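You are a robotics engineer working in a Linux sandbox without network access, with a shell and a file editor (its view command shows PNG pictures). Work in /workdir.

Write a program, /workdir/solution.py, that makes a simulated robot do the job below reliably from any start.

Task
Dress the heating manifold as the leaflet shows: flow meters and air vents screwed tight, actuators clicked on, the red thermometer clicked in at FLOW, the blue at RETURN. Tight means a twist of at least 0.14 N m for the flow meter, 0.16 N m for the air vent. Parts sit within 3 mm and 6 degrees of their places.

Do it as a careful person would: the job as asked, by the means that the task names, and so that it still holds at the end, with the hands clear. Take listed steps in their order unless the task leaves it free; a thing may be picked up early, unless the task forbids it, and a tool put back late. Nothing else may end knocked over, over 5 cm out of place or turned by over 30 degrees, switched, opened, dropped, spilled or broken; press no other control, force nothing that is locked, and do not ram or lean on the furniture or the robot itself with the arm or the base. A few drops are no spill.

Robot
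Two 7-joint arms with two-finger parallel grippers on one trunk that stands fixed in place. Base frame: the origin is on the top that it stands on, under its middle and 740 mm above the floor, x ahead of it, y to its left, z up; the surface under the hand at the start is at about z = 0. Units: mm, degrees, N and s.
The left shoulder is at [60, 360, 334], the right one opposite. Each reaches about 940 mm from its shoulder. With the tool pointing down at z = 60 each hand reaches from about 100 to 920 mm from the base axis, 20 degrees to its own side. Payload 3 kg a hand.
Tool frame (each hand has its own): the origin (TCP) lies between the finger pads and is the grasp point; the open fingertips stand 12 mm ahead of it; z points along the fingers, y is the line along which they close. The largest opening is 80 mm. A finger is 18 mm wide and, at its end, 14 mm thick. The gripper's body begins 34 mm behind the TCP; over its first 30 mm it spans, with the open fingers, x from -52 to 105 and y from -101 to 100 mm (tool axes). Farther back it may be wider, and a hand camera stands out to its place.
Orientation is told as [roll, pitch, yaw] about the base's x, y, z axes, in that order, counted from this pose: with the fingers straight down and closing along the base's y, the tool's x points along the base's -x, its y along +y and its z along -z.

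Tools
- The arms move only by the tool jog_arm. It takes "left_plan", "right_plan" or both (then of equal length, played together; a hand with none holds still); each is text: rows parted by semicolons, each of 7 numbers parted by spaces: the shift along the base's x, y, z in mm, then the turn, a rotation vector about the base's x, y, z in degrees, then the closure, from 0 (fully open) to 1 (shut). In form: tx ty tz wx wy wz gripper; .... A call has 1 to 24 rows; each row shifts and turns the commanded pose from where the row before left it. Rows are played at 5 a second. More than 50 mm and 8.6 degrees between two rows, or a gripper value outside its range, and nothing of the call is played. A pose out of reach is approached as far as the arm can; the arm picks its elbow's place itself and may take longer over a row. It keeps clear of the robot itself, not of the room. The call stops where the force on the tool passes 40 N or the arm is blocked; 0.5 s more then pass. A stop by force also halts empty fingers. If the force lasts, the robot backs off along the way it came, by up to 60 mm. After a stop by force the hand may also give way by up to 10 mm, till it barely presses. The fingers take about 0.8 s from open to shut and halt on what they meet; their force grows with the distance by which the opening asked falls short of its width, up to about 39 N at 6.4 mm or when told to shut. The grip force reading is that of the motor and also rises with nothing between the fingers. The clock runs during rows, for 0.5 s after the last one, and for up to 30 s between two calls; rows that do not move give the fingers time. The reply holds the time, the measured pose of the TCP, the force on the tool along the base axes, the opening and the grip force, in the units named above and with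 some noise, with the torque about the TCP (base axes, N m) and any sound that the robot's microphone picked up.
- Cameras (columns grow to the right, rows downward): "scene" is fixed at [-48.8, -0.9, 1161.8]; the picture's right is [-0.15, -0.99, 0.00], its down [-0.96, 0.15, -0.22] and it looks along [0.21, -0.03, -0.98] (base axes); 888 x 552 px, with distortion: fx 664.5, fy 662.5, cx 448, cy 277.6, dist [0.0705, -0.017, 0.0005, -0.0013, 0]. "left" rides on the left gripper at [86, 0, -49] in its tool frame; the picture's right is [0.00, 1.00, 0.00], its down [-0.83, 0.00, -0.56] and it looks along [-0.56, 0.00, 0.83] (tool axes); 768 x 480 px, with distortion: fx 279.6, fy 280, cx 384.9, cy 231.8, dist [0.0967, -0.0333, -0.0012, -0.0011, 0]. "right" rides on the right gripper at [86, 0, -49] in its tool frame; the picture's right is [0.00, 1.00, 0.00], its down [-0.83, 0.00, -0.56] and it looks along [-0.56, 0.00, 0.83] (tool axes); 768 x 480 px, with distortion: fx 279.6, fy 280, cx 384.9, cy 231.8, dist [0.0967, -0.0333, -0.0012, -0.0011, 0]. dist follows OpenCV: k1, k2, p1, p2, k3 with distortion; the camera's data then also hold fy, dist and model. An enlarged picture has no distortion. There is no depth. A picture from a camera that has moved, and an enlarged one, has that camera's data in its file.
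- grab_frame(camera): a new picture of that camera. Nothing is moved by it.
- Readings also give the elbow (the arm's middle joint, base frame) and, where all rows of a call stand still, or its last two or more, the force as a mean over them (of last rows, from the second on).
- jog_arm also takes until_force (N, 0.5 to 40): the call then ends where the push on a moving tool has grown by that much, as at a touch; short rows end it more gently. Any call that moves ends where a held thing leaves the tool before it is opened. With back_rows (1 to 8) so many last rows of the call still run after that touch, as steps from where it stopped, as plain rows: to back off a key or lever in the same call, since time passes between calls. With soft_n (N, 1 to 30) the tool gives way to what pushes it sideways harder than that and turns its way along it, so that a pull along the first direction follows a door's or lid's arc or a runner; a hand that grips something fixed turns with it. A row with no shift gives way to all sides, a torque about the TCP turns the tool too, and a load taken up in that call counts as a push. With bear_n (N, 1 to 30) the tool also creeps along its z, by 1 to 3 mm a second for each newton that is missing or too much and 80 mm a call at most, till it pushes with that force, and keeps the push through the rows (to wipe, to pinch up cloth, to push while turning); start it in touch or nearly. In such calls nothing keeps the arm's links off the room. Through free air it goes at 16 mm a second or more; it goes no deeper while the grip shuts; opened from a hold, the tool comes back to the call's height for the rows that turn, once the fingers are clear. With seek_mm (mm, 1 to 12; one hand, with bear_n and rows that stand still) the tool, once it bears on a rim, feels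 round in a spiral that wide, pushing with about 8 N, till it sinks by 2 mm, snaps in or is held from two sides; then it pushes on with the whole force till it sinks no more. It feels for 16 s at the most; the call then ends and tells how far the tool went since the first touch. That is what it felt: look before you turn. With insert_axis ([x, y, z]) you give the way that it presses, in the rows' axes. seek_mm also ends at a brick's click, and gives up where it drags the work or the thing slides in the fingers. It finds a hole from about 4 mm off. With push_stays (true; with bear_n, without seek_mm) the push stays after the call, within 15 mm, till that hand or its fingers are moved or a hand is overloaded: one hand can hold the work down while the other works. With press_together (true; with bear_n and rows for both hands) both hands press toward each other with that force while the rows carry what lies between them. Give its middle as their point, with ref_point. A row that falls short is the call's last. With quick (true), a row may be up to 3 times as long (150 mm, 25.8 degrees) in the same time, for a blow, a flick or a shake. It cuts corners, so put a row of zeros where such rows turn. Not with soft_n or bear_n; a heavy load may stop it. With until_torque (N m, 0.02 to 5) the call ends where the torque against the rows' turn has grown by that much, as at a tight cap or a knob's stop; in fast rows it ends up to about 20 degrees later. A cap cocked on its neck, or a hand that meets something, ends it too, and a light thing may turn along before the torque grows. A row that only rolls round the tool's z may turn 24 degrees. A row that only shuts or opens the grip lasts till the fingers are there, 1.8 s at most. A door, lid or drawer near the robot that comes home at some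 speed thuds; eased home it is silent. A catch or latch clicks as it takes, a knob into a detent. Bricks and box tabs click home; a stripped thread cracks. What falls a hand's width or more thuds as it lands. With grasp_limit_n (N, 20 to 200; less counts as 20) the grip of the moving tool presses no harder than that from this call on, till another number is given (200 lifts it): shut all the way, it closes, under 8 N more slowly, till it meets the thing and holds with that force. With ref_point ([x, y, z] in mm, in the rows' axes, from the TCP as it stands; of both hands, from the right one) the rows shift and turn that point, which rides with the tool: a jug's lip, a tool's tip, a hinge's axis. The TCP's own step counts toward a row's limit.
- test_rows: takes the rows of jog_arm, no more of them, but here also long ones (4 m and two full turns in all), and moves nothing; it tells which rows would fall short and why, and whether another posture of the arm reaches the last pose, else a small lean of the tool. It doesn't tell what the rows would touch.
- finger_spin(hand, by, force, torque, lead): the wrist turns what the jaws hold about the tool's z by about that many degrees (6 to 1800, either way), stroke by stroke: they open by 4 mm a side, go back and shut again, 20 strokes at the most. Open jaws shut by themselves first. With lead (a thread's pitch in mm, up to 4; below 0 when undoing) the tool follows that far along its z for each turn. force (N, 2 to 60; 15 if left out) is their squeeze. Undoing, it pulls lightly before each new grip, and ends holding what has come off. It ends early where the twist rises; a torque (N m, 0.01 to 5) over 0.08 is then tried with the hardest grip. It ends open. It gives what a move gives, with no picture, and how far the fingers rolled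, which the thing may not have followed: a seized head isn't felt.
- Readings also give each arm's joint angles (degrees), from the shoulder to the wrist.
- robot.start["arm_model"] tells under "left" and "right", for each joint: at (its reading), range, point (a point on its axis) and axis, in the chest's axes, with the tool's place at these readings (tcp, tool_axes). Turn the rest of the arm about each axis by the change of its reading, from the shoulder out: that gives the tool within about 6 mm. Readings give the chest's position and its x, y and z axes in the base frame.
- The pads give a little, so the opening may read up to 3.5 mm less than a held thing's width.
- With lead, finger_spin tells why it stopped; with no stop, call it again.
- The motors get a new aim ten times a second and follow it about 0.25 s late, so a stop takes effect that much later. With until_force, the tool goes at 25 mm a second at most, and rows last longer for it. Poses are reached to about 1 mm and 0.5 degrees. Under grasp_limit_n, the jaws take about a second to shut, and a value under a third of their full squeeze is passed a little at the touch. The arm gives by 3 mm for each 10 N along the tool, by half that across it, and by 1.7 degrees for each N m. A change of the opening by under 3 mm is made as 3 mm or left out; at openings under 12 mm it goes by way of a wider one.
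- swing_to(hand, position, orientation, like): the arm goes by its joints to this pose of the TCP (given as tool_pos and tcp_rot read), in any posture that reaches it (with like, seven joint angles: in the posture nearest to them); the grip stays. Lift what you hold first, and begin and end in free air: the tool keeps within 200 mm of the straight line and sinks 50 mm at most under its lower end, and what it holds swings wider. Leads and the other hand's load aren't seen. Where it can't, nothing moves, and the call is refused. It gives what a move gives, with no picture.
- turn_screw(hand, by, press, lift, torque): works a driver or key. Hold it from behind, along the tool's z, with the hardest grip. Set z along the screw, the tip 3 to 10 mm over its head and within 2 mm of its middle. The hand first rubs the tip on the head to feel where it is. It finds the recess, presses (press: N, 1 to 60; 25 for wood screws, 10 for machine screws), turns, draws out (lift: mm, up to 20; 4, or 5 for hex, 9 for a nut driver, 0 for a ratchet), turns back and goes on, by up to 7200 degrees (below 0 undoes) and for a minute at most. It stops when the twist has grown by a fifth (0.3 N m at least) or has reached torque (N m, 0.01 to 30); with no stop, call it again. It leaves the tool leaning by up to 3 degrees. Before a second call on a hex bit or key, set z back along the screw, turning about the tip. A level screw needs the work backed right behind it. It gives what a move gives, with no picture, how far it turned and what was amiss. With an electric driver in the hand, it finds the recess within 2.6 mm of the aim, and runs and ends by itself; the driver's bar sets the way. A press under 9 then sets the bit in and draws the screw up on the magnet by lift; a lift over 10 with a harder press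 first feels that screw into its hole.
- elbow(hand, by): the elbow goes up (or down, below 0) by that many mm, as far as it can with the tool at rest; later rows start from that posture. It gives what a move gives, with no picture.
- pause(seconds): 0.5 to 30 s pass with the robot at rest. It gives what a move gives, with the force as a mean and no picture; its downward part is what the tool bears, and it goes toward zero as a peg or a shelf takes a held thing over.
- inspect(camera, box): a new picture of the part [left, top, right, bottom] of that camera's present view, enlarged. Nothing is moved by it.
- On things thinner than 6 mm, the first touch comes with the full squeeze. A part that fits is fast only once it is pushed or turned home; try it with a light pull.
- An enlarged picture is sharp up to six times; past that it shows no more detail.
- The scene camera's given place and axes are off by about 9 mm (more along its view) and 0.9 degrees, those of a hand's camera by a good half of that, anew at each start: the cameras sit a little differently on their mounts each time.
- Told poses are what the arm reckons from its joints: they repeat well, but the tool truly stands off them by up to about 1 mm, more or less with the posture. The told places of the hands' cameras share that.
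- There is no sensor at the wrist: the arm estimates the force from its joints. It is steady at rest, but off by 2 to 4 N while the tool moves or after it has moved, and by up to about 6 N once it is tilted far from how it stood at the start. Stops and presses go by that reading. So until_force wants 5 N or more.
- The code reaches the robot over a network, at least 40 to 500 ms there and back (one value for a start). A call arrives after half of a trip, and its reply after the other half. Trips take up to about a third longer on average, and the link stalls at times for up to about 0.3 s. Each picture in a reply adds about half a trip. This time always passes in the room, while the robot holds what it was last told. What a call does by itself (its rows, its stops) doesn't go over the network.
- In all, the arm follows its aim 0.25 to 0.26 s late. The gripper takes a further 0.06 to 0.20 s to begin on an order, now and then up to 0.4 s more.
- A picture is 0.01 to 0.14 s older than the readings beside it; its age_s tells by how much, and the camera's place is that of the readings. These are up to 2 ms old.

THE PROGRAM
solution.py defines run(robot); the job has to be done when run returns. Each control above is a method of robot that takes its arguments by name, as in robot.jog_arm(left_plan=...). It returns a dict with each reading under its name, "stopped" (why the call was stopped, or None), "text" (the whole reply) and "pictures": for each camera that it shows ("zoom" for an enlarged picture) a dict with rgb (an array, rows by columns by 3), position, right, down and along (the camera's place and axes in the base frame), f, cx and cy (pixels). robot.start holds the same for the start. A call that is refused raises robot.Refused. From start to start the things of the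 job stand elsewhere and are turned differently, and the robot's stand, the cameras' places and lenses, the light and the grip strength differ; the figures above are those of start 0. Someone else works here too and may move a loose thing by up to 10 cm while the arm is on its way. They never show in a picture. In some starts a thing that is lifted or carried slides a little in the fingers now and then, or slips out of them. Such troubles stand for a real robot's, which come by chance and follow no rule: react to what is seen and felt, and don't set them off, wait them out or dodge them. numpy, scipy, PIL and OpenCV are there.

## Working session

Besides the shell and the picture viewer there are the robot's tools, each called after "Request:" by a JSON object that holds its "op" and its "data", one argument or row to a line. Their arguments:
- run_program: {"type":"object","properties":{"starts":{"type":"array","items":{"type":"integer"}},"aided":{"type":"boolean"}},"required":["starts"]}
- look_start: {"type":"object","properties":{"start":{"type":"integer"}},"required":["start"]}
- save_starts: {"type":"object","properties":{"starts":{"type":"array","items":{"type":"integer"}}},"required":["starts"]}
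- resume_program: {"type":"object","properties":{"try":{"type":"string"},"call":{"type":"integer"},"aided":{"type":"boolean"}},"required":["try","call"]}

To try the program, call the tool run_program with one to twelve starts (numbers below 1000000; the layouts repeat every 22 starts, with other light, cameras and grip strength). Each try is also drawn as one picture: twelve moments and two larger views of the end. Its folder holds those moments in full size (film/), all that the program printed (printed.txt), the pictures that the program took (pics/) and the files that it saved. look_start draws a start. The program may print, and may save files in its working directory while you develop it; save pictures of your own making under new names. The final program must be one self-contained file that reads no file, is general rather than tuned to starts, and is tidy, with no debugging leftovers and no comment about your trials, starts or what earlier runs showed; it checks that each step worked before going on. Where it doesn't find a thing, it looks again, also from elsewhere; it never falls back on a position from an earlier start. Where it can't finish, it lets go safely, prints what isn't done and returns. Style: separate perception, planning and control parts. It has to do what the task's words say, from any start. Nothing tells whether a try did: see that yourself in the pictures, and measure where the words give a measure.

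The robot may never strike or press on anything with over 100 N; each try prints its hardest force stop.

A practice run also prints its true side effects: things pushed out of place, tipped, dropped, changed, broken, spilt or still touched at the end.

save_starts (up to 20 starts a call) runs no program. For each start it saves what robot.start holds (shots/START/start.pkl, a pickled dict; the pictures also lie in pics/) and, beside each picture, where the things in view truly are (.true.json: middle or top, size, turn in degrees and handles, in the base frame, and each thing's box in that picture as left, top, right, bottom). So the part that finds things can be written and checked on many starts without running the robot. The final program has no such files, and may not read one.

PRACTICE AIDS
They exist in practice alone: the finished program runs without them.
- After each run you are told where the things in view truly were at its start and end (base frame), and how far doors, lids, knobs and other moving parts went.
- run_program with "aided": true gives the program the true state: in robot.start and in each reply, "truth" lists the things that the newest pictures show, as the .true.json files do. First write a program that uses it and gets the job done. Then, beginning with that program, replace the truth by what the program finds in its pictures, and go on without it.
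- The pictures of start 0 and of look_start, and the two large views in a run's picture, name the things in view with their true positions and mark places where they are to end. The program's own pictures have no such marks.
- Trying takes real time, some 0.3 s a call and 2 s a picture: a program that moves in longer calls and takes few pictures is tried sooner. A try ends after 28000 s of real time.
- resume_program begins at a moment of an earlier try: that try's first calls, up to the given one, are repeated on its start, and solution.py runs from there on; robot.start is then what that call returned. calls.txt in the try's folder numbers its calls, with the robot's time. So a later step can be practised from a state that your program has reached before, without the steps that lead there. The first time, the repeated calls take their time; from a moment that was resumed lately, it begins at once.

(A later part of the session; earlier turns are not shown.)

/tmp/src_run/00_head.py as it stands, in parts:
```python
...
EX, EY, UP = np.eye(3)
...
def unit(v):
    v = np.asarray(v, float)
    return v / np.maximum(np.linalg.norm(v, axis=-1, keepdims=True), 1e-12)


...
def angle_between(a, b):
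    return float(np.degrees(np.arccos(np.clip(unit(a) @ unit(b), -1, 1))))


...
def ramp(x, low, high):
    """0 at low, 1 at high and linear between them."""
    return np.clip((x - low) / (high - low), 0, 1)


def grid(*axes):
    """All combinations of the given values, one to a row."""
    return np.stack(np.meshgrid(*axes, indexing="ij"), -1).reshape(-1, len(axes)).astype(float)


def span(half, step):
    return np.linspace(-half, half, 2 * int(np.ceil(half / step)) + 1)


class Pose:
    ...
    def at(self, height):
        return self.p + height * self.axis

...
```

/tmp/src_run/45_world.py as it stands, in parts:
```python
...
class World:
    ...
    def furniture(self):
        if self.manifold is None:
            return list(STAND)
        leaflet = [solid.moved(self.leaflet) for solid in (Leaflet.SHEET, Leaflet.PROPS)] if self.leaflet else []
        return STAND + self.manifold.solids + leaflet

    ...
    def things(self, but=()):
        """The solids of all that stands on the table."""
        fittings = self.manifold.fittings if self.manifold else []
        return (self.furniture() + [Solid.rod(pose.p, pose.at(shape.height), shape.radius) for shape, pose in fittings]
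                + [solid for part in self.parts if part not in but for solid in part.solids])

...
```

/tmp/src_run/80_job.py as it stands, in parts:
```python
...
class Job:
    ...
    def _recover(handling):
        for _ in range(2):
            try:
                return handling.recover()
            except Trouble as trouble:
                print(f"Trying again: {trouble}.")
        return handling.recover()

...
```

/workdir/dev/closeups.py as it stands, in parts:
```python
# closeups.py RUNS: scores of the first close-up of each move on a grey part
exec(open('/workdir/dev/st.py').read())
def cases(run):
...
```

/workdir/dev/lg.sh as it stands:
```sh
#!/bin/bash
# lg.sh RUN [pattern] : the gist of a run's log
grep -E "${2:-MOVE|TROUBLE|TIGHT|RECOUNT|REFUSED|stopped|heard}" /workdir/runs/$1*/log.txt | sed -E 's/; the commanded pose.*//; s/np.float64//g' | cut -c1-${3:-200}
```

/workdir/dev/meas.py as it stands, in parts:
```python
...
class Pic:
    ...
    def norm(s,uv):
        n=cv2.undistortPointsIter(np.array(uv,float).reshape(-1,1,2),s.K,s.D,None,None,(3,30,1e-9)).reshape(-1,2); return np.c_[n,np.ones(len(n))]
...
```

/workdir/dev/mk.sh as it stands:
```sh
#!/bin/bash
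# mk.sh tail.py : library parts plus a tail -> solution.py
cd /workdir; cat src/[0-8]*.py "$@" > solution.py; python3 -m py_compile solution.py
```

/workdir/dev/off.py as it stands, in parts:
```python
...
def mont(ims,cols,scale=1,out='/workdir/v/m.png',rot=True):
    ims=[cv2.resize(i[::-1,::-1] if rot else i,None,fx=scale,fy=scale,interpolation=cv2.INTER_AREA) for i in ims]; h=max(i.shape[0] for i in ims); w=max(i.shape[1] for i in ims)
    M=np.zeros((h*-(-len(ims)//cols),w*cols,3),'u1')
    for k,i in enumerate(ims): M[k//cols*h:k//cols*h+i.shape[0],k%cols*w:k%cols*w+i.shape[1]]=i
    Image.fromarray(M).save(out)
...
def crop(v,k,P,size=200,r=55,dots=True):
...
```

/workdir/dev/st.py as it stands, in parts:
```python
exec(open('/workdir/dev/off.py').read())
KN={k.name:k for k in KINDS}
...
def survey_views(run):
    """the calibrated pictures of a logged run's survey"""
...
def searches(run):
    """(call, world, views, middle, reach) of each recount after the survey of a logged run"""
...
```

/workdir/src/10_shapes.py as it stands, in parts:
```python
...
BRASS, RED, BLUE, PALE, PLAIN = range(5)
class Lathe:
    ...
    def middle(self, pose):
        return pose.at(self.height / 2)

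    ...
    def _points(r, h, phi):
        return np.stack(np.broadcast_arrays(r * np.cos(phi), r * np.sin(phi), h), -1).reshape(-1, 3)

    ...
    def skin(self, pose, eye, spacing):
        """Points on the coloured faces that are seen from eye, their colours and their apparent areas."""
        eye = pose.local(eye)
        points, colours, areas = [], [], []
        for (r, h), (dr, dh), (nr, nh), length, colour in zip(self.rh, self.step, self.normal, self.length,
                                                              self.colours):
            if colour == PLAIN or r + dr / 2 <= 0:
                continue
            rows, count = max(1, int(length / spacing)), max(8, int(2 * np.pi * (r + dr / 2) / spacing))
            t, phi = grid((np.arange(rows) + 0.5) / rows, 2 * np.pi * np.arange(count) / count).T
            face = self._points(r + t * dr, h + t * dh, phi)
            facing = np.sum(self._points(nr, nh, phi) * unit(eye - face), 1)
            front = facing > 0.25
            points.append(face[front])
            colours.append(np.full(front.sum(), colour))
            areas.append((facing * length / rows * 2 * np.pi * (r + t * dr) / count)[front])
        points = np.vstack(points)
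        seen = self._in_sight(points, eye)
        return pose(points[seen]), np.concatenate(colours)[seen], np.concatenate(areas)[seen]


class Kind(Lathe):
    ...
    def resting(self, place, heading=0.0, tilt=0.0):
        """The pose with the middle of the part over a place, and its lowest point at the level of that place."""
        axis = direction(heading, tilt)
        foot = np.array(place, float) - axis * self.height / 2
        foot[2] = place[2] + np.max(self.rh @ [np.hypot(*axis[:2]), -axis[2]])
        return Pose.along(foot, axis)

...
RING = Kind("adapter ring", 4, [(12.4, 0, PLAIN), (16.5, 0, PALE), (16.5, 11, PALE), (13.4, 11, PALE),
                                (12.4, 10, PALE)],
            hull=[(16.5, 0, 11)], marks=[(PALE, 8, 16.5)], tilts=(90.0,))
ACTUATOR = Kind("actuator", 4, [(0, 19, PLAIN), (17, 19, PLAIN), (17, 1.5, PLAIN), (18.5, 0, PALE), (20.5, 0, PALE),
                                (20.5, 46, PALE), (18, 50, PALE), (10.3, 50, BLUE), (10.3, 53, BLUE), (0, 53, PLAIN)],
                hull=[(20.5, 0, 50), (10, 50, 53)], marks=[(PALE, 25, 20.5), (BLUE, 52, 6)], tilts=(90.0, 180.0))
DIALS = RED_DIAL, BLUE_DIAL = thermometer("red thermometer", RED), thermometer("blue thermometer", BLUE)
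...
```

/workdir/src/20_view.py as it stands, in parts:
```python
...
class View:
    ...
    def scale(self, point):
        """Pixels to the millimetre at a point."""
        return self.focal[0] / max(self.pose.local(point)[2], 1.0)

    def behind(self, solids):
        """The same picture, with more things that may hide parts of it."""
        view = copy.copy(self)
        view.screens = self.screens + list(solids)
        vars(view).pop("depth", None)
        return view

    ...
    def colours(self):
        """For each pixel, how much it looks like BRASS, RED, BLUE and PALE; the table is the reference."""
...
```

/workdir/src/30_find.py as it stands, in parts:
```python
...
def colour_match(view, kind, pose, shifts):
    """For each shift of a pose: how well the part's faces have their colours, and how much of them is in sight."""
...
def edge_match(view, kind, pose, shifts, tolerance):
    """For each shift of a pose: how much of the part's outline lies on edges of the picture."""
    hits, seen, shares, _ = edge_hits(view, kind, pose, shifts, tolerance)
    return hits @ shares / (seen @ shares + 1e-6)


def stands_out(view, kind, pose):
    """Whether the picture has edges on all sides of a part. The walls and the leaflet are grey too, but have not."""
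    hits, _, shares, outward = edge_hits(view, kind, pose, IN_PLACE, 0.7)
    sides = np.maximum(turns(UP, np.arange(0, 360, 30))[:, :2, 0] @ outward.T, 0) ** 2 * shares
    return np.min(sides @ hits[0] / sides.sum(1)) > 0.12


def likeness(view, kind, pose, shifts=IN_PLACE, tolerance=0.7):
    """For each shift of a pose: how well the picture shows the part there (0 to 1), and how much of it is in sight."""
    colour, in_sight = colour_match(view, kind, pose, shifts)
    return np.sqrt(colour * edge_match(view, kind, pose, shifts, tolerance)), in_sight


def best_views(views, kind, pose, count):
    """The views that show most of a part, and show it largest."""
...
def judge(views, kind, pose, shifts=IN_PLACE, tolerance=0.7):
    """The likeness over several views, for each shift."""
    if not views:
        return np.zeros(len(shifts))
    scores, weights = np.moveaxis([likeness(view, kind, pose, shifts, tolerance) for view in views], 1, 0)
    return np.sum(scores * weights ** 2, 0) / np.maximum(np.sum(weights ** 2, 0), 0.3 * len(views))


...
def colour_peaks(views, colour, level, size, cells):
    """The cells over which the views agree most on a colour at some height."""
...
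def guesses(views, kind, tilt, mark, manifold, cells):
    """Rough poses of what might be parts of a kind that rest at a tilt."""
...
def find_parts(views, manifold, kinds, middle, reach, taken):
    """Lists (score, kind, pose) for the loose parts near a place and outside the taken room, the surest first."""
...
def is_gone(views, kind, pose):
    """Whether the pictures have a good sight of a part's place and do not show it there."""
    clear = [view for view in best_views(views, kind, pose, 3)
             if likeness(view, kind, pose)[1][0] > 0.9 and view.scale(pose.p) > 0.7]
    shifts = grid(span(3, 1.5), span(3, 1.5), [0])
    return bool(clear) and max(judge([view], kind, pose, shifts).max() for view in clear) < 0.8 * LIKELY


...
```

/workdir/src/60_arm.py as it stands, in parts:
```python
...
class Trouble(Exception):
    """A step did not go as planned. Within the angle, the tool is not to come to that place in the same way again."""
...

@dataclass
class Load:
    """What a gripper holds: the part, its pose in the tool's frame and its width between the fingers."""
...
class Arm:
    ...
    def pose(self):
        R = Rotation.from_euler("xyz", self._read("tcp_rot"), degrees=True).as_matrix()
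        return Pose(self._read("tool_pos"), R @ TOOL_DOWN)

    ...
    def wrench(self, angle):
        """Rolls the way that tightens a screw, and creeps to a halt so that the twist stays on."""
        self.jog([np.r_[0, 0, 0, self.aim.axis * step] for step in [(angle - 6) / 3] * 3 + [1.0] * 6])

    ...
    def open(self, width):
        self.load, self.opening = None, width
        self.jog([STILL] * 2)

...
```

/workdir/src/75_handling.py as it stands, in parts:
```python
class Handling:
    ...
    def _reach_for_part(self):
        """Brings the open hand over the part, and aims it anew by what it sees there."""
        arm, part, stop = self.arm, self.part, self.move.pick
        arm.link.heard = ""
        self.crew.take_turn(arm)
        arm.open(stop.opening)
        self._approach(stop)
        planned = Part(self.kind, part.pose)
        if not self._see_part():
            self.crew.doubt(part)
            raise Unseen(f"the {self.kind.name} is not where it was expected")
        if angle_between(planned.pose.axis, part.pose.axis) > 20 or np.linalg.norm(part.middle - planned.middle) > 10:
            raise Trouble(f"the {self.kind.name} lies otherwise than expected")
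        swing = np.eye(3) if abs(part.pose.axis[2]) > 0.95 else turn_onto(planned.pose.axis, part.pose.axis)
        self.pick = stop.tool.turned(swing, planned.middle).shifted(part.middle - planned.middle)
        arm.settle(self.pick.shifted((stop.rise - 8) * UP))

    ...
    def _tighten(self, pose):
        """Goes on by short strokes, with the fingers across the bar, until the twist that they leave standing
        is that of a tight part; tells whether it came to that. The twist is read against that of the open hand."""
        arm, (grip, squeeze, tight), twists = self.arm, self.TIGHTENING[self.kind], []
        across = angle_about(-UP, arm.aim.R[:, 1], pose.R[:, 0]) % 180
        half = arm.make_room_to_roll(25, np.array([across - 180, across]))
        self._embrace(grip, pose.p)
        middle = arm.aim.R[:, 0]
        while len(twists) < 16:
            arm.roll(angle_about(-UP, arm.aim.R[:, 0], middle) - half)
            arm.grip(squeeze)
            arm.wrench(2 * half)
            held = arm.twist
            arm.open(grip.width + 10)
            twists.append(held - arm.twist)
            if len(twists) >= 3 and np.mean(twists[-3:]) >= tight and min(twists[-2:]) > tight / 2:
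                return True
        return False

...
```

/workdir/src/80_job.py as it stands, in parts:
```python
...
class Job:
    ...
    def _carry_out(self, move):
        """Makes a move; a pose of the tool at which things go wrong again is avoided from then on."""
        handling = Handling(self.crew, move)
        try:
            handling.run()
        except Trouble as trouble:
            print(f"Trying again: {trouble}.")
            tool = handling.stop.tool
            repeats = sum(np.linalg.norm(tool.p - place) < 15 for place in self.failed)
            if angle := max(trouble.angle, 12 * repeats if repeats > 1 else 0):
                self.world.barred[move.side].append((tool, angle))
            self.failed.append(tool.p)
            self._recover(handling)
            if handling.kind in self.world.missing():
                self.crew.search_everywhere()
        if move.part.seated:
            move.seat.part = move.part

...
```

Request:
{"op": "resume_program", "data": {
  "try": "runs/064_start94",
  "call": 109
}}

```text
start 94: the program ran to its end; ended at 566 s after 180 calls; force stops 0; side effects: none; picture: runs/067_start94/film.png
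truly, at the start (base frame, mm): locking collar middle [271.0, 183.0, 8.0], turned -132.0 degrees; adapter ring middle [218.0, -197.0, 6.0], turned 80.0 degrees; locking collar middle [129.0, -29.0, 8.0], turned -137.0 degrees; adapter ring middle [485.0, -348.0, 6.0], turned 91.0 degrees; locking collar middle [141.0, -169.0, 8.0], turned 72.0 degrees; adapter ring middle [361.0, -531.0, 6.0], turned 59.0 degrees; locking collar middle [331.0, 244.0, 8.0], turned 1.0 degrees; adapter ring middle [194.0, -414.0, 6.0], turned -143.0 degrees; flow meter middle [399.0, 84.0, 28.0], turned -106.0 degrees; valve actuator middle [386.0, -430.0, 27.0], turned -90.0 degrees; flow meter middle [254.0, 107.0, 11.0], turned 4.0 degrees; valve actuator middle [446.0, -448.0, 21.0], turned -33.0 degrees; flow meter middle [347.0, 115.0, 11.0], turned -81.0 degrees; valve actuator middle [584.0, -403.0, 21.0], turned -144.0 degrees; flow meter middle [445.0, 206.0, 11.0], turned -112.0 degrees; valve actuator middle [538.0, -506.0, 21.0], turned -79.0 degrees
truly, at the end (base frame, mm): adapter ring middle [218.0, -197.0, 6.0], turned 80.0 degrees; locking collar middle [129.0, -29.0, 8.0], turned -137.0 degrees; adapter ring middle [485.0, -348.0, 6.0], turned 91.0 degrees; locking collar middle [141.0, -169.0, 8.0], turned 72.0 degrees; adapter ring middle [361.0, -531.0, 6.0], turned 59.0 degrees; adapter ring middle [194.0, -414.0, 6.0], turned -143.0 degrees; flow meter middle [375.0, -65.0, 94.0], turned -112.0 degrees; valve actuator middle [386.0, -430.0, 27.0], turned -90.0 degrees; flow meter middle [254.0, 107.0, 11.0], turned 4.0 degrees; valve actuator middle [446.0, -448.0, 21.0], turned -33.0 degrees; flow meter middle [347.0, 115.0, 11.0], turned -81.0 degrees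; valve actuator middle [584.0, -403.0, 21.0], turned -144.0 degrees; valve actuator middle [538.0, -506.0, 21.0], turned -79.0 degrees; red thermometer middle [465.0, -93.0, 22.0], turned -90.0 degrees; air vent middle [481.0, -269.0, 27.0], turned -101.0 degrees; blue thermometer middle [465.0, -17.0, 22.0], turned -90.0 degrees
orig50 ['0.14', '0.11', '0.10', '0.14', '0.13'] [ 6.   7.7 -5.5 -1.1  8.9  6.1 44.4] [120.7  34.1 -69.  145.4  59.8  37.1 117. ]
44 ['0.27', '0.23', '0.25', '0.29', '0.26'] [ 5.9  6.9 -5.3 -1.2  7.9  5.4 38.8] [119.5  32.3 -67.8 145.6  57.8  35.5 111.7]
44b ['0.13', '0.09', '0.12', '0.12', '0.12'] [ 4.9  6.8 -4.7 -1.   7.3  6.  39.4] [121.7  35.4 -70.  145.3  61.5  38.3 115.7]
taper ['0.12', '0.13', '0.13', '0.11', '0.12'] [ 5.8  7.7 -5.2 -1.2  8.7  6.  44.4] [121.2  34.6 -69.3 145.4  60.8  37.3 116. ]
slow3 ['-0.02', '0.10', '0.11', '0.09', '0.12'] [ 6.1  7.8 -5.7 -1.3  8.8  6.5 44.4] [120.5  33.7 -68.8 145.5  59.3  36.8 117.1]
tail10 ['0.13', '0.11', '0.08', '0.12', '0.13'] [ 6.1  7.7 -5.4 -1.2  8.2  6.1 45. ] [120.8  34.2 -69.  145.4  60.   37.  116.9]
orig50 ['0.13', '0.11', '0.11', '0.12', '0.11'] [ 6.6  7.7 -6.  -1.1  8.8  6.  44.2] [120.6  33.4 -68.9 145.6  60.1  36.5 116.3]
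short ['0.18', '0.17', '0.17', '0.19', '0.17'] [ 3.5  3.7 -2.9 -0.5  4.8  2.5 18.6] [118.5  30.2 -66.9 146.2  56.8  33.7 105.2]
short2 ['0.03', '0.12', '0.14', '0.14', '0.09'] [ 3.   3.  -2.7 -0.4  4.4  2.3 16.7] [117.8  29.4 -66.4 146.1  55.8  33.4 103.9]
```

```bash
cd /workdir && export OMP_NUM_THREADS=1 OPENBLAS_NUM_THREADS=1 && cp -r src /tmp/src_before_ctx && python - <<'EOF'
import sys; sys.path.insert(0,'dev'); from sub import *
sub('src/75_handling.py','''        is that of a tight part; tells whether it came to that. The twist is read against that of the open hand."""''','''        is that of a tight part; tells whether it came to that. The twist is read against that of the open hand,
        and after strokes of unequal length, since it wavers as the pads slide round the part."""''')
sub('src/75_handling.py','''            arm.wrench(2 * half)
''','''            arm.wrench(half * (2 - 0.2 * (len(twists) % 3)))
''')
EOF
cat > /tmp/r5.py <<'EOF'
exec(open('/workdir/dev/st.py').read())
run='064_start97'
P=ACTUATOR.resting(np.array([211.3,408,0]),0,180); P0=ACTUATOR.resting(np.array([210,411,0]),0,0)
for hi,w,V in searches(run):
    if hi<1060 or hi>1410: continue
    vs=best_views(V,ACTUATOR,P,3)
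    if not vs: continue
    sh=grid(span(3,1.5),span(3,1.5),[0])
    print(hi,len(V),'gone',is_gone(V,ACTUATOR,P),[('s%.1f'%v.scale(P.p),'c%.2f'%colour_match(v,ACTUATOR,P,sh)[0].max(),'e%.2f'%edge_match(v,ACTUATOR,P,sh,.7).max(),'up c%.2f'%colour_match(v,ACTUATOR,P0,sh)[0].max(),'e%.2f'%edge_match(v,ACTUATOR,P0,sh,.7).max()) for v in vs])
    print('    ',[(round(s,2),k.middle(p).round(),round(angle_between(p.axis,UP))) for s,k,p in find_parts(V,w.manifold,[ACTUATOR],P.p,(60,60),w.furniture())])
EOF
python /tmp/r5.py; mkdir -p /tmp/s2 && cp src/*.py /tmp/s2/ && python - <<'EOF'
import sys; sys.path.insert(0,'/workdir/dev'); from sub import *
sub('/tmp/s2/10_shapes.py','[(0, 19, PLAIN), (17, 19, PLAIN), (17, 1.5, PLAIN), (18.5, 0, PALE)','[(0, 19, PALE), (17, 19, PALE), (17, 1.5, PALE), (18.5, 0, PALE)')
EOF
SRC=/tmp/s2 python /tmp/r5.py
```

```text
1063 14 gone False [('s1.1', 'c0.31', 'e0.69', 'up c0.44', 'e0.54')]
     [(0.47, array([210., 411.,  26.]), 0)]
1078 2 gone True [('s0.8', 'c0.19', 'e0.70', 'up c0.24', 'e0.41'), ('s0.6', 'c0.17', 'e0.65', 'up c0.29', 'e0.55')]
     []
1128 14 gone False [('s1.1', 'c0.29', 'e0.74', 'up c0.42', 'e0.53'), ('s1.0', 'c0.01', 'e0.56', 'up c0.02', 'e0.48')]
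     [(0.47, array([210., 412.,  26.]), 0)]
1144 2 gone True [('s0.8', 'c0.19', 'e0.69', 'up c0.24', 'e0.39'), ('s0.6', 'c0.18', 'e0.66', 'up c0.29', 'e0.56')]
     []
1196 14 gone False [('s1.0', 'c0.26', 'e0.72', 'up c0.37', 'e0.47'), ('s1.2', 'c0.00', 'e0.39', 'up c0.00', 'e0.38'), ('s0.7', 'c0.10', 'e0.68', 'up c0.10', 'e0.54')]
     []
1266 14 gone False [('s1.1', 'c0.30', 'e0.70', 'up c0.44', 'e0.54')]
     []
1390 14 gone False [('s1.1', 'c0.29', 'e0.73', 'up c0.42', 'e0.53'), ('s1.0', 'c0.01', 'e0.58', 'up c0.01', 'e0.47')]
     []
1405 2 gone True [('s0.8', 'c0.19', 'e0.69', 'up c0.24', 'e0.40'), ('s0.6', 'c0.18', 'e0.65', 'up c0.29', 'e0.56')]
     []
1063 14 gone False [('s1.1', 'c0.70', 'e0.69', 'up c0.44', 'e0.54')]
     [(0.47, array([210., 411.,  26.]), 0)]
1078 2 gone False [('s0.8', 'c0.51', 'e0.70', 'up c0.24', 'e0.41'), ('s0.6', 'c0.49', 'e0.65', 'up c0.29', 'e0.55')]
     [(0.58, array([211., 408.,  26.]), 180)]
1128 14 gone False [('s1.1', 'c0.68', 'e0.74', 'up c0.42', 'e0.53'), ('s1.0', 'c0.01', 'e0.56', 'up c0.02', 'e0.48')]
     [(0.47, array([210., 412.,  26.]), 0)]
1144 2 gone False [('s0.8', 'c0.51', 'e0.69', 'up c0.24', 'e0.39'), ('s0.6', 'c0.49', 'e0.66', 'up c0.29', 'e0.56')]
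     [(0.57, array([211., 408.,  26.]), 180)]
1196 14 gone False [('s1.0', 'c0.63', 'e0.72', 'up c0.37', 'e0.47'), ('s1.2', 'c0.00', 'e0.39', 'up c0.00', 'e0.38'), ('s0.7', 'c0.24', 'e0.68', 'up c0.10', 'e0.54')]
     []
1266 14 gone False [('s1.1', 'c0.69', 'e0.70', 'up c0.44', 'e0.54')]
     []
1390 14 gone False [('s1.1', 'c0.67', 'e0.73', 'up c0.42', 'e0.53'), ('s1.0', 'c0.01', 'e0.58', 'up c0.01', 'e0.47')]
     [(0.48, array([210., 410.,  26.]), 180)]
1405 2 gone False [('s0.8', 'c0.51', 'e0.69', 'up c0.24', 'e0.40'), ('s0.6', 'c0.49', 'e0.65', 'up c0.29', 'e0.56')]
     [(0.57, array([211., 408.,  26.]), 180)]
```

```bash
cd /workdir && export OMP_NUM_THREADS=1 OPENBLAS_NUM_THREADS=1 && cat > /tmp/r6.py <<'EOF'
exec(open('/workdir/dev/st.py').read())
run='064_start97'; ims=[]
P=ACTUATOR.resting(np.array([211.3,408,0]),0,180)
for hi,w,V in searches(run):
    if hi not in (1063,1196,1266,1128): continue
    vs=best_views(V,ACTUATOR,P,4)
    for v in vs:
        ims.append(crop(v,ACTUATOR,P,260,60,dots=False))
        c=copy.copy(v); c.rgb=(np.dstack([v.colours[...,PALE]]*3)*255).astype('u1'); ims.append(crop(c,ACTUATOR,P,260,60))
    xs, ys = (P.p[i] + span(60, 3) for i in range(2)); cells = grid(xs, ys, [0]).reshape(len(xs), len(ys), 3)
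    for mark in [*ACTUATOR.marks,(PALE,2,19)]:
        lvl=P.at(mark[1])[2]
        print(hi,mark,'peaks',colour_peaks(V,mark[0],lvl,mark[2],cells)[:,:2].round().tolist(),[ACTUATOR.middle(g).round() for g in guesses(V,ACTUATOR,180.,mark,w.manifold,cells)])
    print('   judge',judge(vs,ACTUATOR,P,grid(span(3,1.5),span(3,1.5),[0])).max(),[stands_out(v,ACTUATOR,P) for v in vs],[round(likeness(v,ACTUATOR,P)[1][0],2) for v in vs])
mont(ims,6)
EOF
SRC=/tmp/s2 python /tmp/r6.py
```

```text
1063 (3, 25, 20.5) peaks [[208.0, 468.0]] []
1063 (2, 52, 6) peaks [] []
1063 (3, 2, 19) peaks [[211.0, 411.0]] [array([211., 407.,  26.])]
   judge 0.6946741573374281 [np.True_] [np.float64(1.0)]
1128 (3, 25, 20.5) peaks [[208.0, 426.0]] [array([212., 412.,  26.])]
1128 (2, 52, 6) peaks [] []
1128 (3, 2, 19) peaks [[211.0, 408.0]] [array([211., 408.,  26.])]
   judge 0.5296951103092996 [np.True_, np.False_] [np.float64(1.0), np.float64(0.58)]
1196 (3, 25, 20.5) peaks [[211.0, 468.0]] []
1196 (2, 52, 6) peaks [] []
1196 (3, 2, 19) peaks [[211.0, 411.0]] [array([211., 407.,  26.])]
   judge 0.44190456850446785 [np.True_, np.False_, np.True_] [np.float64(0.88), np.float64(0.51), np.float64(0.97)]
1266 (3, 25, 20.5) peaks [[205.0, 468.0]] []
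1266 (2, 52, 6) peaks [] []
1266 (3, 2, 19) peaks [[211.0, 411.0]] [array([211., 407.,  26.])]
   judge 0.6986328295541905 [np.True_] [np.float64(1.0)]
```

View /workdir/v/m.png

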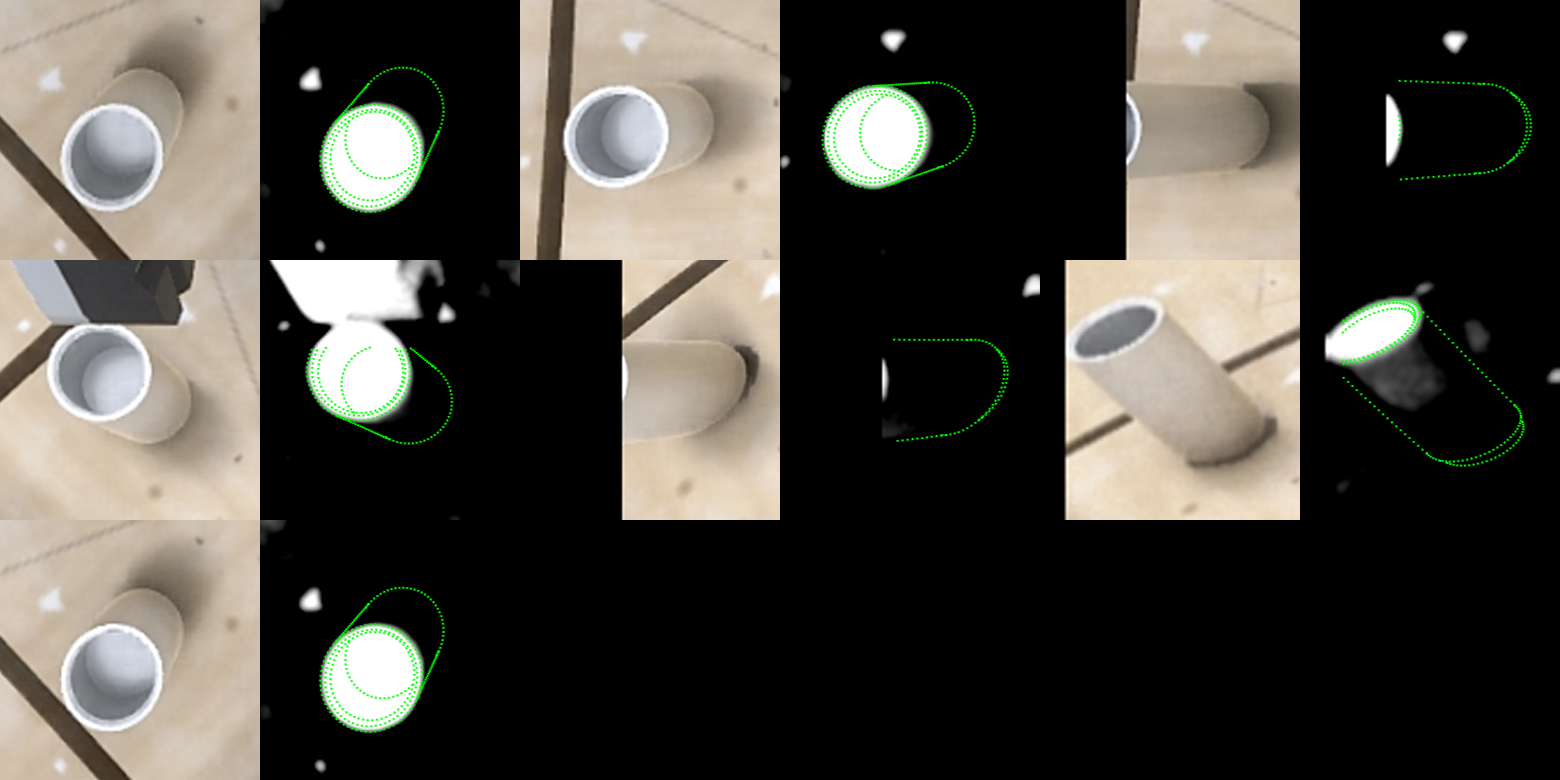

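```bash
cd /workdir && export OMP_NUM_THREADS=1 OPENBLAS_NUM_THREADS=1 && python - <<'EOF'
import sys,shutil,os; sys.path.insert(0,'/workdir/dev'); from sub import *
sub('/tmp/s2/10_shapes.py','''                hull=[(20.5, 0, 50), (10, 50, 53)], marks=[(PALE, 25, 20.5), (BLUE, 52, 6)], tilts=(90.0, 180.0))''','''                hull=[(20.5, 0, 50), (10, 50, 53)], marks=[(PALE, 25, 20.5), (PALE, 2, 19), (BLUE, 52, 6)],
                tilts=(90.0, 180.0))''')
shutil.rmtree('/tmp/s3',ignore_errors=True); shutil.copytree('/tmp/s2','/tmp/s3')
f='/tmp/s3/10_shapes.py'
sub(f,'''        """Points on the coloured faces that are seen from eye, their colours and their apparent areas."""''','''        """Points on the coloured faces that are seen from eye, their colours and their apparent areas.
        A pale face counts for less unless it looks up, since it takes on the colour of the table."""''')
sub(f,'''            facing = np.sum(self._points(nr, nh, phi) * unit(eye - face), 1)
            front = facing > 0.25
''','''            normals = self._points(nr, nh, phi)
            facing = np.sum(normals * unit(eye - face), 1)
            front = facing > 0.25
            if colour == PALE:
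                facing *= ramp(normals @ pose.R[2], -0.25, 0.5) + 1e-3
''')
EOF
cat > dev/eval_grey.py <<'EOF'
# eval_grey.py RUNPREFIX...: scores of the grey parts in the surveys of logged runs, and of the best false finds
exec(open('/workdir/dev/st.py').read())
from multiprocessing import Pool
def one(run):
    w,W=survey_views(run); W=[v.behind(w.furniture()) for v in W]; t=time.time()
    known=[p for p in w.parts if p.kind.grey]
    F=find_parts(W,w.manifold,[RING,ACTUATOR],w.manifold.pose([75,52,0]),(385,730),w.things(known)); o=f'{run} {time.time()-t:.0f}s'
    for k in (RING,ACTUATOR):
        o+=' | '; L=[f for f in F if f[1] is k]; used=set()
        for s,_,p in L:
            n=min((q for q in known if q.kind is k),key=lambda q:np.linalg.norm(q.middle-k.middle(p)))
            ok=np.linalg.norm(n.middle-k.middle(p))<5
            o+=(' %d'%(s*100)+('' if angle_between(n.pose.axis,p.axis)<10 else '/a%d'%angle_between(n.pose.axis,p.axis))) if ok else ' (%d t%d@%d,%d)'%(s*100,angle_between(p.axis,UP),*k.middle(p)[:2])
            if ok: used.add(n)
        if len(used)<4: o+=' MISSING'
    return o
cv2.setNumThreads(1)
runs=sorted(os.path.basename(d) for a in sys.argv[1:] for d in glob.glob('/workdir/runs/'+a+'*'))
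with Pool(2) as p:
    for o in p.imap(one,runs): print(o,flush=True)
EOF
for s in /workdir/src /tmp/s3; do echo $s; SRC=$s timeout 280 python dev/eval_grey.py 062 063 064; done
```

```text
/workdir/src
062_start81 38s |  84 79 76 74 |  75 73 71 70
062_start82 45s |  86 82 81 75 |  80 79 73 72
062_start83 45s |  89 86 82 79 (49 t90@261,-416) |  76 75 74 71
062_start84 44s |  86 85 80 79 |  77 74 72 69
062_start85 41s |  85 83 76 76 (45 t90@424,-465) |  80 76 70 69
063_start71 49s |  88 87 82 81 (47 t90@127,-482) |  77 76 75 74
063_start86 44s |  87 86 79 78 (49 t90@200,-421) |  80 76 72 70
063_start87 47s |  85 79 77 76 |  79 74 73 67
063_start88 42s |  79 79 79 79 (52 t90@576,-321) (48 t90@290,-312) |  79 77 76 71
063_start90 37s |  90 80 78 76 |  80 78 74 67
064_start91 36s |  86 78 78 77 (47 t90@541,-256) |  80 78 74 72
064_start94 39s |  86 80 80 68 (45 t90@194,-402) |  74 73 71 69
/tmp/s3
062_start81 57s |  88 85 82 82 |  77 74 74 73
062_start82 63s |  91 89 86 82 |  82 81 77 74
062_start83 69s |  92 91 89 86 (49 t90@261,-416) |  80 80 76 72
062_start84 71s |  90 90 88 85 |  78 76 74 72
062_start85 62s |  91 87 86 85 |  82 79 76 75
063_start71 71s |  91 90 89 87 (47 t90@127,-482) |  79 78 78 76
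063_start86 64s |  92 91 87 85 (49 t90@200,-421) |  80 80 74 71
063_start87 68s |  90 86 84 84 |  79 79 76 72
```

```bash
cd /workdir && export OMP_NUM_THREADS=1 OPENBLAS_NUM_THREADS=1 && pkill -f eval_grey; cp /tmp/s3/10_shapes.py src/ && python - <<'EOF'
import sys; sys.path.insert(0,'/workdir/dev'); from sub import *
sub('src/60_arm.py','''@dataclass
class Load:''','''class Misjudged(Trouble):
    """A close look shows a part in another pose than the one that was planned for; nothing has been touched."""


@dataclass
class Load:''')
sub('src/75_handling.py','raise Trouble(f"the {self.kind.name} lies otherwise','raise Misjudged(f"the {self.kind.name} lies otherwise')
sub('src/80_job.py','''            self._recover(handling)
''','''            if not isinstance(trouble, Misjudged):
                self._recover(handling)
''')
EOF
(python /tmp/r5.py > /tmp/r5.out &); timeout 500 python dev/closeups.py 064_start97 064_start95 2>&1 | cut -c1-150; cat /tmp/r5.out; awk 'length>120' src/*.py
```

```text
064_start97 59 adapter ring 0 ok 0.89 c0.83 e0.89 f0.85
064_start97 681 adapter ring 0 ok 0.92 c0.95 e0.89 f0.84
064_start97 705 adapter ring 0 ok 0.84 c0.82 e0.84 f0.83
064_start97 727 adapter ring 0 ok 0.81 c0.79 e0.81 f0.79
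064_start97 747 adapter ring 0 ok 0.87 c0.91 e0.83 f0.79
064_start97 766 adapter ring 0 ok 0.86 c0.79 e0.86 f0.84
064_start97 789 actuator 0 ok 0.77 c0.84 e0.71 f0.63 | flip 0.77 c0.84 e0.71 f0.63
064_start97 808 actuator 0 ok 0.68 c0.70 e0.65 f0.49 | flip 0.68 c0.70 e0.65 f0.49
064_start97 832 actuator 90 ok 0.68 c0.67 e0.69 f0.59 | flip 0.69 c0.67 e0.69 f0.59
064_start97 844 actuator 90 ok 0.84 c0.94 e0.75 f0.70 | flip 0.84 c0.94 e0.75 f0.70
064_start97 922 actuator 90 ok 0.78 c0.61 e0.78 f0.69 | flip 0.73 c0.61 e0.78 f0.69
064_start97 947 actuator 0 ok 0.79 c0.80 e0.78 f0.59 | flip 0.79 c0.80 e0.78 f0.59
064_start97 975 actuator 90 ok 0.80 c0.74 e0.80 f0.76 | flip 0.77 c0.74 e0.80 f0.76
064_start97 1001 actuator 0 ok 0.81 c0.72 e0.81 f0.63 | flip 0.76 c0.72 e0.81 f0.63
064_start97 1069 actuator 0 ok 0.84 c0.99 e0.72 f0.67 | flip 0.84 c0.99 e0.72 f0.67
064_start97 1135 actuator 0 ok 0.85 c0.99 e0.73 f0.70 | flip 0.85 c0.99 e0.73 f0.70
064_start97 1203 actuator 90 ok 0.81 c0.84 e0.77 f0.73 | flip 0.81 c0.84 e0.77 f0.73
064_start97 1272 actuator 180 ok 0.93 c0.57 e0.93 f0.90 | flip 0.88 c0.57 e0.93 f0.90
064_start97 1295 actuator 90 ok 0.70 c0.76 e0.64 f0.55 | flip 0.70 c0.76 e0.64 f0.55
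064_start97 1322 actuator 0 ok 0.73 c0.85 e0.63 f0.51 | flip 0.73 c0.85 e0.63 f0.51
064_start97 1397 actuator 0 ok 0.85 c0.99 e0.73 f0.68 | flip 0.85 c0.99 e0.73 f0.68
064_start97 1515 actuator 0 ok 0.85 c1.00 e0.73 f0.68 | flip 0.85 c1.00 e0.73 f0.68
064_start97 1581 actuator 0 ok 0.86 c1.00 e0.74 f0.69 | flip 0.86 c1.00 e0.74 f0.69
064_start97 1699 actuator 0 ok 0.83 c0.99 e0.69 f0.65 | flip 0.83 c0.99 e0.69 f0.65
064_start97 1765 actuator 0 ok 0.84 c0.99 e0.72 f0.67 | flip 0.84 c0.99 e0.72 f0.67
064_start95 58 actuator 90 ok 0.84 c0.89 e0.79 f0.75 | flip 0.84 c0.89 e0.79 f0.75
064_start95 625 locking collar 0 LOST 0.00 c0.00 e0.01 f0.01
064_start95 785 adapter ring 0 ok 0.86 c0.86 e0.85 f0.80
064_start95 809 adapter ring 0 ok 0.85 c0.92 e0.80 f0.79
064_start95 834 adapter ring 0 ok 0.96 c1.00 e0.93 f0.91
064_start95 861 adapter ring 0 ok 0.92 c0.81 e0.92 f0.91
064_start95 938 adapter ring 0 ok 0.91 c0.96 e0.86 f0.87
064_start95 957 adapter ring 0 ok 0.86 c0.75 e0.86 f0.86
064_start95 980 actuator 0 ok 0.71 c0.78 e0.65 f0.51 | flip 0.71 c0.78 e0.65 f0.51
064_start95 1004 actuator 0 ok 0.85 c0.92 e0.79 f0.66 | flip 0.85 c0.92 e0.79 f0.66
064_start95 1030 actuator 0 ok 0.77 c0.84 e0.70 f0.61 | flip 0.77 c0.84 e0.70 f0.61
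064_start95 1052 actuator 0 ok 0.67 c0.80 e0.57 f0.49 | flip 0.67 c0.80 e0.57 f0.49
064_start95 1077 actuator 0 ok 0.90 c0.74 e0.90 f0.88 | flip 0.85 c0.74 e0.90 f0.88
064_start95 1098 actuator 0 ok 0.80 c0.70 e0.80 f0.61 | flip 0.75 c0.70 e0.80 f0.61
```

```bash
cd /workdir && sleep 20; cat /tmp/r5.out | cut -c1-200; echo '{"start":97,"state":"064_start97/state1063.pkl","call":1063}' > dev/resume.json; dev/mk.sh dev/log.py dev/t_job.py
```

```text
1063 14 gone False [('s1.1', 'c0.84', 'e0.69', 'up c0.54', 'e0.54')]
     [(0.77, array([211., 408.,  26.]), 180)]
1078 2 gone False [('s0.8', 'c0.67', 'e0.70', 'up c0.36', 'e0.41'), ('s0.6', 'c0.64', 'e0.65', 'up c0.42', 'e0.55')]
     [(0.66, array([211., 408.,  26.]), 180)]
1128 14 gone False [('s1.1', 'c0.82', 'e0.74', 'up c0.53', 'e0.53'), ('s1.0', 'c0.02', 'e0.56', 'up c0.06', 'e0.48')]
     [(0.66, array([211., 408.,  26.]), 180)]
1144 2 gone False [('s0.8', 'c0.67', 'e0.69', 'up c0.36', 'e0.39'), ('s0.6', 'c0.64', 'e0.66', 'up c0.42', 'e0.56')]
     [(0.65, array([211., 408.,  26.]), 180)]
1196 14 gone False [('s1.0', 'c0.79', 'e0.72', 'up c0.48', 'e0.47'), ('s1.2', 'c0.00', 'e0.39', 'up c0.00', 'e0.38'), ('s0.7', 'c0.30', 'e0.68', 'up c0.17', 'e0.54')]
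     [(0.53, array([211., 408.,  26.]), 180)]
1266 14 gone False [('s1.1', 'c0.83', 'e0.70', 'up c0.54', 'e0.54')]
     [(0.77, array([211., 408.,  26.]), 180)]
1390 14 gone False [('s1.1', 'c0.82', 'e0.73', 'up c0.53', 'e0.53'), ('s1.0', 'c0.01', 'e0.58', 'up c0.02', 'e0.47')]
     [(0.66, array([211., 408.,  26.]), 180)]
1405 2 gone False [('s0.8', 'c0.67', 'e0.69', 'up c0.36', 'e0.40'), ('s0.6', 'c0.64', 'e0.65', 'up c0.42', 'e0.56')]
     [(0.65, array([211., 408.,  26.]), 180)]
```

Request:
{"op": "resume_program", "data": {
  "try": "runs/064_start97",
  "call": 1063
}}

```text
start 97: the program ran to its end; ended at 2473 s after 197 calls; force stops 0; side effects: none; picture: runs/068_start97/film.png
truly, at the start (base frame, mm): locking collar middle [308.0, 180.0, 8.0], turned 156.0 degrees; adapter ring middle [203.0, -209.0, 6.0], turned -110.0 degrees; locking collar middle [233.0, 95.0, 8.0], turned -107.0 degrees; adapter ring middle [197.0, -307.0, 6.0], turned -46.0 degrees; locking collar middle [123.0, -160.0, 8.0], turned -178.0 degrees; adapter ring middle [461.0, -555.0, 6.0], turned -45.0 degrees; locking collar middle [116.0, 143.0, 8.0], turned 131.0 degrees; adapter ring middle [256.0, -379.0, 6.0], turned -109.0 degrees; flow meter middle [408.0, 139.0, 11.0], turned 162.0 degrees; valve actuator middle [377.0, -384.0, 27.0], turned -95.0 degrees; valve actuator middle [364.0, -500.0, 21.0], turned 140.0 degrees; flow meter middle [357.0, 88.0, 28.0], turned -72.0 degrees; valve actuator middle [450.0, -373.0, 21.0], turned -135.0 degrees; flow meter middle [421.0, 235.0, 11.0], turned -141.0 degrees; valve actuator middle [498.0, -468.0, 21.0], turned -30.0 degrees; air vent middle [471.0, -182.0, 16.0], turned -76.0 degrees
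truly, at the end (base frame, mm): locking collar middle [374.0, -115.0, 74.0], turned 174.0 degrees; adapter ring middle [285.0, -166.0, 72.0], turned 115.0 degrees; locking collar middle [380.0, -59.0, 115.0], turned -157.0 degrees; locking collar middle [375.0, -165.0, 74.0], turned 6.0 degrees; locking collar middle [375.0, -216.0, 74.0], turned 42.0 degrees; adapter ring middle [480.0, 211.0, 6.0], turned -120.0 degrees; flow meter middle [375.0, -165.0, 94.0], turned 0.0 degrees; valve actuator middle [285.0, -65.0, 93.0], turned -53.0 degrees; flow meter middle [375.0, -215.0, 94.0], turned -24.0 degrees; valve actuator middle [285.0, -215.0, 93.0], turned 166.0 degrees; flow meter middle [375.0, -65.0, 94.0], turned -120.0 degrees; valve actuator middle [285.0, -115.0, 93.0], turned 48.0 degrees; flow meter middle [375.0, -115.0, 94.0], turned -123.0 degrees; valve actuator middle [285.0, -165.0, 93.0], turned -56.0 degrees; air vent middle [285.0, -280.0, 93.0], turned -93.0 degrees; red thermometer middle [375.0, 4.0, 84.0], turned 158.0 degrees
Trying again: the actuator is not where it was expected.
Trying again: the actuator slipped out of the fingers.
The manifold is dressed.
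calls 1260 t 2473.0 cpu 93
```

```bash
cd /workdir && ls runs/064_start97/film runs/068_start97/film; dev/lg.sh 064_start97 'MOVE|TROUBLE|RECOUNT|locate_fitted' 170 | grep -n -A3 'collar\|ring' | sed -n 1,70p; dev/lg.sh 068_start97 'MOVE|TROUBLE|RECOUNT' 200
```

```text
runs/064_start97/film:
00_0s.png
01_47s.png
02_116s.png
03_189s.png
04_453s.png
05_682s.png
06_1145s.png
07_1501s.png
08_1850s.png
09_2282s.png
10_2665s.png
11_3285s.png

runs/068_start97/film:
00_0s.png
01_36s.png
02_103s.png
03_169s.png
04_318s.png
05_512s.png
06_760s.png
07_1144s.png
08_1504s.png
09_1852s.png
10_2163s.png
11_2473s.png
2:[52] MOVE adapter ring ^ left h9.5 t-25 s0 r0 [ 197.3 -307.3    5.5] tilt 0 -> [480.  400.    5.5] cost 1.2 0.2 cpu 72
3-[75] MOVE air vent ~ left h38 t110 s-20 r0 [ 470.6 -182.4   16. ] tilt 90 -> [580. 200.  16.] cost 0.4 0.5 cpu 76
4-[97] MOVE flow meter 1 left h44 t0 s0 r0 [356.6  88.4  28. ] tilt 0 -> [375.  -64.9  94.5] cost 0.0 0.1 cpu 77
5-[144]   locate_fitted flow meter d=[ 0.2 -0.  -0.2] ang=0.0 s=0.87
--
24:[504] MOVE locking collar 1 right h20 t0 s0 r0 [232.1  94.6   8. ] tilt 0 -> [375.  -64.9  79.5] cost 0.0 0.5 cpu 99
25:[518] TROUBLE the locking collar does not come up
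26:[525] RECOUNT gone [] new [('locking collar', [236.0, 86.0, 8.0], 0)] missing [] cpu 101
27:[525] MOVE locking collar 1 right h20 t0 s0 r0 [236.4  85.6   8. ] tilt 0 -> [375.  -64.9  79.5] cost 0.0 0.5 cpu 103
28:[544]   locate_fitted locking collar d=[-0.3  0.1 -0.6] ang=0.2 s=0.65
29:[544] MOVE locking collar 2 right h20 t0 s0 r0 [307.7 180.6   8. ] tilt 0 -> [ 375.  -114.9   79.5] cost 0.1 0.5 cpu 105
30:[564]   locate_fitted locking collar d=[-0.3 -0.1 -1.3] ang=0.3 s=0.63
31:[564] MOVE locking collar 3 left h20 t0 s0 r0 [ 122.7 -159.9    8. ] tilt 0 -> [ 375.  -164.9   79.5] cost 2.2 0.4 cpu 107
32:[589]   locate_fitted locking collar d=[ 0.2 -0.  -0.6] ang=0.3 s=0.63
33:[589] MOVE locking collar ^ left h12 t45 s0 r0 [115.2 143.5   8. ] tilt 0 -> [480. 250.   8.] cost 0.2 0.2 cpu 111
34:[609] MOVE locking collar 4 left h20 t0 s0 r0 [480.1 250.1   8. ] tilt 0 -> [ 375.  -214.9   79.5] cost 0.1 0.4 cpu 113
35:[631]   locate_fitted locking collar d=[ 0.1 -0.1 -0.2] ang=0.1 s=0.64
36-[631] MOVE red thermometer at FLOW right h28 t0 s0 r0 [465.3 -92.9  22. ] tilt 0 -> [375.1   4.1  84.1] cost 0.6 0.1 cpu 114
37-[654]   locate_fitted red thermometer d=[0.3 0.1 0.2] ang=0.3 s=0.96
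38-[654] MOVE blue thermometer at RETURN right h28 t0 s0 r0 [469.4  54.6  16. ] tilt 0 -> [285.1   4.1  84.1] cost 0.1 0.1 cpu 116
--
40:[674] MOVE adapter ring 1 right h14 t0 s0 r0 [ 461.7 -554.7    5.5] tilt 0 -> [285.  -64.9  72. ] cost 0.0 0.5 cpu 117
41:[698]   locate_fitted adapter ring d=[-0.1  0.2 -0.1] ang=0.2 s=0.74
42:[698] MOVE adapter ring 2 left h14 t0 s0 r0 [480.1 400.2   5.5] tilt 0 -> [ 285.  -114.9   72. ] cost 0.1 0.7 cpu 119
43:[722]   locate_fitted adapter ring d=[ 0.  -0.3 -0.2] ang=0.1 s=0.72
44:[722] MOVE adapter ring 3 left h14 t0 s0 r0 [ 203.  -208.7    5.5] tilt 0 -> [ 285.  -164.9   72. ] cost 0.7 0.6 cpu 120
45:[741]   locate_fitted adapter ring d=[ 0.1 -0.4 -0.3] ang=0.1 s=0.73
46:[741] MOVE adapter ring ^ left h9.5 t15 s0 r0 [ 256.9 -379.5    5.5] tilt 0 -> [480.  200.    5.5] cost 1.2 0.1 cpu 123
47:[762] MOVE adapter ring 4 left h14 t0 s0 r0 [480.5 200.5   5.5] tilt 0 -> [ 285.  -214.9   72. ] cost 0.1 0.7 cpu 124
48:[782]   locate_fitted adapter ring d=[ 0.  -0.4 -0.4] ang=0.2 s=0.68
49-[782] MOVE actuator ^ right h36 t15 s0 r0 [ 376.9 -384.4   26.5] tilt 0 -> [230.  200.   26.5] cost 0.2 0.4 cpu 129
50-[804] MOVE actuator 1 right h38 t0 s0 r0 [227.8 199.5  26.5] tilt 0 -> [285.  -64.9  93. ] cost 0.4 0.1 cpu 133
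51-[825]   locate_fitted actuator d=[ 0.1  0.2 -1. ] ang=0.2 s=0.72
[1063] MOVE actuator ^ left h35 t70 s0 r0 [210.  410.9  26.5] tilt 0 -> [480.  500.   26.5] cost 0.1 0.3 cpu 2
[1069] TROUBLE the actuator is not where it was expected
[1078] RECOUNT gone [] new [] missing ['actuator'] cpu 4
[1130] RECOUNT gone [('actuator', [662.0, -521.0, 20.0], 90)] new [('actuator', [437.0, -172.0, 26.0], 0), ('actuator', [604.0, -657.0, 20.0], 90)] missing [] cpu 46
[1130] MOVE actuator ^ right h36 t35 s0 r0 [ 437.5 -172.1   26.5] tilt 0 -> [380.  200.   26.5] cost 0.3 0.1 cpu 58
[1141] TROUBLE the actuator slipped out of the fingers
[1148] RECOUNT gone [] new [('actuator', [615.0, 200.0, 20.0], 90)] missing [] cpu 66
[1148] MOVE actuator ^ right h35 t70 s0 r0 [ 604.1 -656.6   20.5] tilt 90 -> [330.  150.   26.5] cost 0.5 0.3 cpu 75
[1174] MOVE actuator 3 left h38 t0 s0 r0 [328.4 149.9  26.5] tilt 0 -> [ 285.  -164.9   93. ] cost 0.3 0.0 cpu 77
[1201] MOVE actuator ^ right h35 t70 s0 r0 [614.8 199.6  20.5] tilt 90 -> [430.  200.   26.5] cost 0.4 0.6 cpu 83
[1231] MOVE actuator 4 left h38 t0 s0 r0 [427.9 197.4  26.5] tilt 0 -> [ 285.  -214.9   93. ] cost 0.1 0.0 cpu 88
```

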